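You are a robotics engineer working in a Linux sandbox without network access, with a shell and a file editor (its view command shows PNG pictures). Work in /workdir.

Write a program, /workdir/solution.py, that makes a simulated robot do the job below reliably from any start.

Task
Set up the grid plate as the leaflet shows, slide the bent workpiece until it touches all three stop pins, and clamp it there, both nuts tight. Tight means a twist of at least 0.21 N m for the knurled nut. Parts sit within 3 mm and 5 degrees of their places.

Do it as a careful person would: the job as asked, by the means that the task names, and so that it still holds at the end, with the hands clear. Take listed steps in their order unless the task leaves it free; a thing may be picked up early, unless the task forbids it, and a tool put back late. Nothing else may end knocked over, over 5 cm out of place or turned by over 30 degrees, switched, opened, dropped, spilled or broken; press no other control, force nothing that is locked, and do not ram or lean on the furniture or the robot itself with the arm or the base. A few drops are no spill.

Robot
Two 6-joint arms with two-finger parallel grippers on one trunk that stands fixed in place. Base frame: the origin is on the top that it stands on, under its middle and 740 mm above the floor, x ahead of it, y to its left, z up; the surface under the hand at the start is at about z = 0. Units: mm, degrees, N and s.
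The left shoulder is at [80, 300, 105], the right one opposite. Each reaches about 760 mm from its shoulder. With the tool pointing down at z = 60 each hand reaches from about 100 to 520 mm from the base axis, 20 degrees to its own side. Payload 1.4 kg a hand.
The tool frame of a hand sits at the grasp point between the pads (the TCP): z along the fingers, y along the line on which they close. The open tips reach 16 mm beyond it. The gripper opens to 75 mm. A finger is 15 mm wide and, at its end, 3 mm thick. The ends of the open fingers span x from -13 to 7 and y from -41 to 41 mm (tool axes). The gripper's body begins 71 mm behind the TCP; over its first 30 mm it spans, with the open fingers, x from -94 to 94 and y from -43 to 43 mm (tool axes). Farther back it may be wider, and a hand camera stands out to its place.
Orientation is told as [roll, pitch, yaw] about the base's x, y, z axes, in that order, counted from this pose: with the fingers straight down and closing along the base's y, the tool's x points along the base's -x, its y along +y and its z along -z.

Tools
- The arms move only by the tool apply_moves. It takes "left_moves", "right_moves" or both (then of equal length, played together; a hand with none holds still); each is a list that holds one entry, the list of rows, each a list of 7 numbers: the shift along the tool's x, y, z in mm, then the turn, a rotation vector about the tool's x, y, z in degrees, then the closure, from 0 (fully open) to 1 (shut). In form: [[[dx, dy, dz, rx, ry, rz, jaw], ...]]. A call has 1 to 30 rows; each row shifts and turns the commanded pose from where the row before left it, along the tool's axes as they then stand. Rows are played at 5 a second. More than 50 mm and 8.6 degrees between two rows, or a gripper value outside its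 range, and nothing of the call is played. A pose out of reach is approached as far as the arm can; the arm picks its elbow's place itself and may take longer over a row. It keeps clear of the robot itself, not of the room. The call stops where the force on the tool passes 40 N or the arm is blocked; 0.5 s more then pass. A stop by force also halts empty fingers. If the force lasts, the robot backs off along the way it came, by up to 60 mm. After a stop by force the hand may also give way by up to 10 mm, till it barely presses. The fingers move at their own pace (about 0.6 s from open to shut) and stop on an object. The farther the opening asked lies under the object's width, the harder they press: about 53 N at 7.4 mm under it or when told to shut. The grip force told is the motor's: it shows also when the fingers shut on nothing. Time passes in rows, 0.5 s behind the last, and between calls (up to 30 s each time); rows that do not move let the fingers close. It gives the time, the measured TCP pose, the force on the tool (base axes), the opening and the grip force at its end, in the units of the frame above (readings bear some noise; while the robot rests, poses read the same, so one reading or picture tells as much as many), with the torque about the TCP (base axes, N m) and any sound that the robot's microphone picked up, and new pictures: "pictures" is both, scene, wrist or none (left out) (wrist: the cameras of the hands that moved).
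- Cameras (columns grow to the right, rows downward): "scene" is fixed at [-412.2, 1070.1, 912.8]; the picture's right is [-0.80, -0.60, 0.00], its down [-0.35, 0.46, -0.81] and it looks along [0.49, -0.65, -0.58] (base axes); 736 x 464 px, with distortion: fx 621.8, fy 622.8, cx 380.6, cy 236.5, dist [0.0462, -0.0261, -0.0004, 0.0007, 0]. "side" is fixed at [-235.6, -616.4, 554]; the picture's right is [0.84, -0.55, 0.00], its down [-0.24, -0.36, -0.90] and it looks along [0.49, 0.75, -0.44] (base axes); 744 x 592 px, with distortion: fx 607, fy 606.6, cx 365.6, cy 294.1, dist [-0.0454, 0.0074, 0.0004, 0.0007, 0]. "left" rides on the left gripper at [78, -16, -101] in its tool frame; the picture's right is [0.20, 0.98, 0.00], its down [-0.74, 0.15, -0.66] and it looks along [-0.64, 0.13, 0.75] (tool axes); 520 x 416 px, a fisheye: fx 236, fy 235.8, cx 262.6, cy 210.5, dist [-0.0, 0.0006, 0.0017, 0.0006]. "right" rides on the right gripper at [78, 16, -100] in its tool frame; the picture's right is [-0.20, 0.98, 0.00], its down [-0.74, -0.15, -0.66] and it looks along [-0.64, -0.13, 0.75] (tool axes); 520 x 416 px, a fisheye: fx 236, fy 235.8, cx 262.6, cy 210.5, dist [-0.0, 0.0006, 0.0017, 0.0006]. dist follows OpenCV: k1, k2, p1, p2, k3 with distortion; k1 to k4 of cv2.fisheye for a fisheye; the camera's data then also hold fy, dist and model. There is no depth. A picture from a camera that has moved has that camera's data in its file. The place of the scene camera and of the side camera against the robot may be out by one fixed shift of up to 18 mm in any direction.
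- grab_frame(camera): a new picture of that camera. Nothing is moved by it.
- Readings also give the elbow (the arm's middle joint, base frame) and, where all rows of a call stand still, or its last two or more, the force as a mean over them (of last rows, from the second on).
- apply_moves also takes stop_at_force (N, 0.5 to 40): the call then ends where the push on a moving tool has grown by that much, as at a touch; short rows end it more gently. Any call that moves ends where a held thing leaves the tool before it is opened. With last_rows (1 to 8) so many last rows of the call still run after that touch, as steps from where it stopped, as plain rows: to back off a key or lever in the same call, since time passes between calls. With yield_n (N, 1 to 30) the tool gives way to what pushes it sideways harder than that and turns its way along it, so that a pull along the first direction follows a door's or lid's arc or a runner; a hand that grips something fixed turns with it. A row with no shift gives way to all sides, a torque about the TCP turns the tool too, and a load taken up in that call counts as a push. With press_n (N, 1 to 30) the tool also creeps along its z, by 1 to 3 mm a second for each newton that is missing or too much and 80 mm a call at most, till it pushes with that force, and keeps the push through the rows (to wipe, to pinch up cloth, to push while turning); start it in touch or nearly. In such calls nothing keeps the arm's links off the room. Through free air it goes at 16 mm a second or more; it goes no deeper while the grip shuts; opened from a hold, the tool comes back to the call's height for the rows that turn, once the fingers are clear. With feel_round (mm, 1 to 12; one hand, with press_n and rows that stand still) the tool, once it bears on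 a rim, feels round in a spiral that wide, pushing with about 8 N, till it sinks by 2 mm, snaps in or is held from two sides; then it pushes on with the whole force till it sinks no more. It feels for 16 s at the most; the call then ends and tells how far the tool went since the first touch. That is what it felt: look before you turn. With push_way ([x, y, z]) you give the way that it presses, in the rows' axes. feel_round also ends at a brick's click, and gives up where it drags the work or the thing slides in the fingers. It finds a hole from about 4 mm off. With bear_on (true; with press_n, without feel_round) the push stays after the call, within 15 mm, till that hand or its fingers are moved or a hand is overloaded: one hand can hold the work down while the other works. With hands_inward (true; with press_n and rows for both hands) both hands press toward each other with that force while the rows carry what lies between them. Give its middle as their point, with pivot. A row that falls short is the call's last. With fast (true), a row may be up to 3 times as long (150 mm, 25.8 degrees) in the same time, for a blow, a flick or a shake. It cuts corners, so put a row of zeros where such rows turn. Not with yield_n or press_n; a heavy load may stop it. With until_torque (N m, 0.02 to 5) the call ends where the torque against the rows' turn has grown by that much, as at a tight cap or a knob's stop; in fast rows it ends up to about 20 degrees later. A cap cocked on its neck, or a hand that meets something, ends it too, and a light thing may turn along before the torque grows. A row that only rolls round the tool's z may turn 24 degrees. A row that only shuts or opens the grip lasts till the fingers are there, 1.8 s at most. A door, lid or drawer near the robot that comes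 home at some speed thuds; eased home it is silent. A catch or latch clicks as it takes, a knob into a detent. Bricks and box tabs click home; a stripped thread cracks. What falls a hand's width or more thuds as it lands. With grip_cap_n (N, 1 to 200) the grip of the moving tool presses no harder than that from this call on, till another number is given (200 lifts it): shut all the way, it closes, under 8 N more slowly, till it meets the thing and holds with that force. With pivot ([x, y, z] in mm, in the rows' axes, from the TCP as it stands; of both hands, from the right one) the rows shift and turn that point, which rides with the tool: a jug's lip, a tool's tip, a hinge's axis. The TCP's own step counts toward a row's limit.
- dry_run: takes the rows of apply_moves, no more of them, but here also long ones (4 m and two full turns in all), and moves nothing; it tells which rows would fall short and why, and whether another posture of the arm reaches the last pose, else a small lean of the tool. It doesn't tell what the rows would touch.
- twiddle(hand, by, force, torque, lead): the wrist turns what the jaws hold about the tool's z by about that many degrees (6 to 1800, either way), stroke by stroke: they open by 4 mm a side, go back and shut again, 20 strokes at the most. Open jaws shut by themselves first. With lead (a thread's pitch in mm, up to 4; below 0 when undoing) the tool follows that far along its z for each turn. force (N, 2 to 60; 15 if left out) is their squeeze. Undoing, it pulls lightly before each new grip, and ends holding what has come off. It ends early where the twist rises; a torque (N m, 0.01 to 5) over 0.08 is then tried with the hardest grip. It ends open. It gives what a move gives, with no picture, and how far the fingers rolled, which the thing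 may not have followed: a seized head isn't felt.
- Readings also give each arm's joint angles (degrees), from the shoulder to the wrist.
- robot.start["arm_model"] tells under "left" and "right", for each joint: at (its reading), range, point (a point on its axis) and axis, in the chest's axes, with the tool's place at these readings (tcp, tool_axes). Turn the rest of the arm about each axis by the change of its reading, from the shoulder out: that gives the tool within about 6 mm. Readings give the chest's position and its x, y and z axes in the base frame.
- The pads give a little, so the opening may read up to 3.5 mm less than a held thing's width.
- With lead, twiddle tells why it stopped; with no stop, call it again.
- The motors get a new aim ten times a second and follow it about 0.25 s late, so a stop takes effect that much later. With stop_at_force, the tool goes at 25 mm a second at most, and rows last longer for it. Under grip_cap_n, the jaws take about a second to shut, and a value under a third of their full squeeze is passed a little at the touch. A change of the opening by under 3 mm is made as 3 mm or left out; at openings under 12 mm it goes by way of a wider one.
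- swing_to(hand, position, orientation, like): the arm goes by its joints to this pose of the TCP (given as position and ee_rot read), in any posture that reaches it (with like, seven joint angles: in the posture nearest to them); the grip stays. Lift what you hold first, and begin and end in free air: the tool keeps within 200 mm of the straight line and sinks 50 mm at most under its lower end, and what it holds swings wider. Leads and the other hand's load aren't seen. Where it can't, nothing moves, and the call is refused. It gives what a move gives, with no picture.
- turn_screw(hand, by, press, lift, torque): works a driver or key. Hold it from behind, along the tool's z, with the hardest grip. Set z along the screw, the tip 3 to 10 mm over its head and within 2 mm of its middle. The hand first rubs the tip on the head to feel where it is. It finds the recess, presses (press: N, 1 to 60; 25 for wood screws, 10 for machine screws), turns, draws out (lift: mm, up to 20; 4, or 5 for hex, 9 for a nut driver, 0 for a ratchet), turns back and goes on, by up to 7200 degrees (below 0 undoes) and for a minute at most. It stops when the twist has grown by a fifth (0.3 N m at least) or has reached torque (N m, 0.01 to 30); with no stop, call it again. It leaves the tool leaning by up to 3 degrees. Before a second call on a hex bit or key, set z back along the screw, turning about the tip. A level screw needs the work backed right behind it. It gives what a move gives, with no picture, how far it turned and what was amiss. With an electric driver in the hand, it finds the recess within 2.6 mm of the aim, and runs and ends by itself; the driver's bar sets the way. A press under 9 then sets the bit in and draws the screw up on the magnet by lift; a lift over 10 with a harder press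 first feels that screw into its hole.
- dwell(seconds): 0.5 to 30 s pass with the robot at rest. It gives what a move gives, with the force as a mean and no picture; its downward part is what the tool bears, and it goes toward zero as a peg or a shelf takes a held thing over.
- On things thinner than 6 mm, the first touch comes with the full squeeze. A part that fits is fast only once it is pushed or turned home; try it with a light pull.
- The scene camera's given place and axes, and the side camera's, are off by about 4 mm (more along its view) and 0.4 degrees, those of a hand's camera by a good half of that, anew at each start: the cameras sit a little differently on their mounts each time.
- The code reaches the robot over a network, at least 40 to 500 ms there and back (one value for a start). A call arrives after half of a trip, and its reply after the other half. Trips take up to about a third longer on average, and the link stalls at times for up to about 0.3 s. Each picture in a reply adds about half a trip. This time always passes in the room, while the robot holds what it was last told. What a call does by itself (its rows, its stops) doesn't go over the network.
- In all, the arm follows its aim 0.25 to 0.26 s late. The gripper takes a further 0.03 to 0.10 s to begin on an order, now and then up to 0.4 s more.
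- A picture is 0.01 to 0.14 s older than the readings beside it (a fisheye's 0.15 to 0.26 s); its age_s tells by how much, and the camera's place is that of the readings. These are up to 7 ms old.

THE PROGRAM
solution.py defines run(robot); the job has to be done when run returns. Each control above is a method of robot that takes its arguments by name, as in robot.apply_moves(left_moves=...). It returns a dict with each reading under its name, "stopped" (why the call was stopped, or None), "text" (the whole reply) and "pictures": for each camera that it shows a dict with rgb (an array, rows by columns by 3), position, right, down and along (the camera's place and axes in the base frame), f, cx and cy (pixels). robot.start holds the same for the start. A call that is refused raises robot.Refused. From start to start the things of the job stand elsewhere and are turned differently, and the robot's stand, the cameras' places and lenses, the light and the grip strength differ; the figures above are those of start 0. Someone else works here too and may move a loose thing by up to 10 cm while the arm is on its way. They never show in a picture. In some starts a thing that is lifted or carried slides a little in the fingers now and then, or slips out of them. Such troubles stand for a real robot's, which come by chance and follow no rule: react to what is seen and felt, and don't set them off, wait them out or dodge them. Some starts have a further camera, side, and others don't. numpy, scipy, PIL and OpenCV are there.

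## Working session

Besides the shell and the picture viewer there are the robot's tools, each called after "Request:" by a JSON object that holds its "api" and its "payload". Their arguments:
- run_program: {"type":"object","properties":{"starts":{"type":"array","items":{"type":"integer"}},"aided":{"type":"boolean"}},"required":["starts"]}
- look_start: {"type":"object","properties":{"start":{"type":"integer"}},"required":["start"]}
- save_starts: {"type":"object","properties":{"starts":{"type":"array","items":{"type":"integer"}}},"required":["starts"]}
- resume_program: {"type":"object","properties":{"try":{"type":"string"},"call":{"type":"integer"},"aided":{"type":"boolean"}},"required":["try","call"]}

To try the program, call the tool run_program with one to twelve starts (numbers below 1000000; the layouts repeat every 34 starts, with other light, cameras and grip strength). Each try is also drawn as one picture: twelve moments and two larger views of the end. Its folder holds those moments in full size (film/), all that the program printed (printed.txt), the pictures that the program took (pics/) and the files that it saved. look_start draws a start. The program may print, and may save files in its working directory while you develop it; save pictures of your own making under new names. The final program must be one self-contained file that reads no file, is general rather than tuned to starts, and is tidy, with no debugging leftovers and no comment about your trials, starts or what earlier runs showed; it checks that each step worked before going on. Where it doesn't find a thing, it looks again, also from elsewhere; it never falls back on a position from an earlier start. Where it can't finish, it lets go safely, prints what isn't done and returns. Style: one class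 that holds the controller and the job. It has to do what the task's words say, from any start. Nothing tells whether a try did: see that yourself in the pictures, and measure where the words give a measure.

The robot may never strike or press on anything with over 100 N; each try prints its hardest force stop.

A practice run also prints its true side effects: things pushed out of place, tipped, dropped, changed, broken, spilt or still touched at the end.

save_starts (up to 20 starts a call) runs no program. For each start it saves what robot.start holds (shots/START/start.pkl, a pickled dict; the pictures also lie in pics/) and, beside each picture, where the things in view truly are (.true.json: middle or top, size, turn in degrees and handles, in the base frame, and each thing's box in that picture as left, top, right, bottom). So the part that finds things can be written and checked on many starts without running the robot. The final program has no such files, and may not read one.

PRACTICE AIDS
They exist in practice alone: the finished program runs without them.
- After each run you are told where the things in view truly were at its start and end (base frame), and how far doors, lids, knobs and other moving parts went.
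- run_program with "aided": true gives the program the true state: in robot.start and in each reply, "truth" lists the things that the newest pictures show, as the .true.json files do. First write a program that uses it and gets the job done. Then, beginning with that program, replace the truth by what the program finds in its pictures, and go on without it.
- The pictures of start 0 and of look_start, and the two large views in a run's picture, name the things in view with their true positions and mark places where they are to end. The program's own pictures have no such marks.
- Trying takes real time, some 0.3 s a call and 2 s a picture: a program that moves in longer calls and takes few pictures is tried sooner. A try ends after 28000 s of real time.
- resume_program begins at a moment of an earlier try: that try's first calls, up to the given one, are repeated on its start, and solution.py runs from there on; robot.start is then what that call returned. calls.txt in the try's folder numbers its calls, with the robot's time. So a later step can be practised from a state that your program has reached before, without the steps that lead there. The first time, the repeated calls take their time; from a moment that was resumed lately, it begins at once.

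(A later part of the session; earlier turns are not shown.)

View /workdir/tmp/s7008.png

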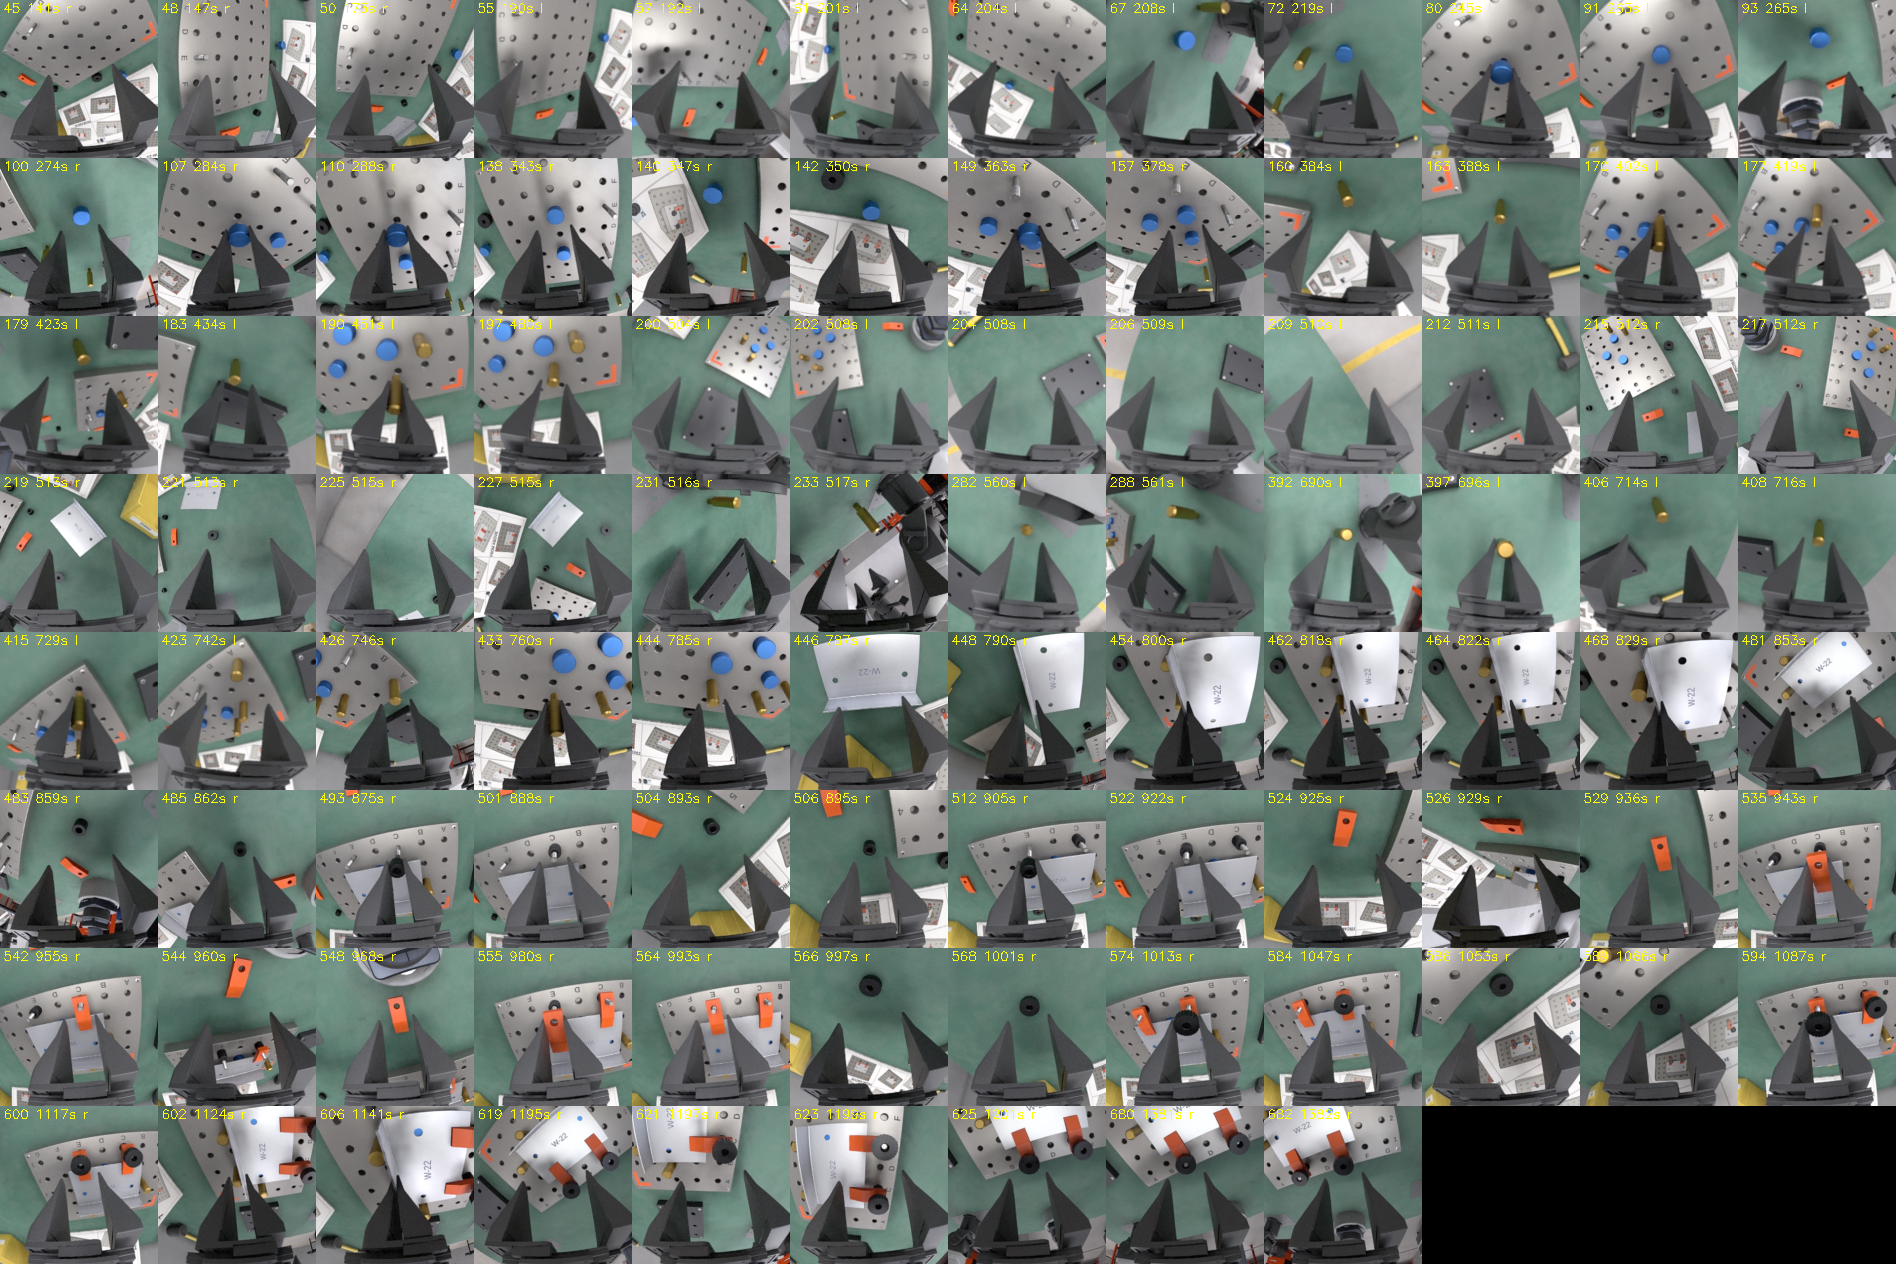

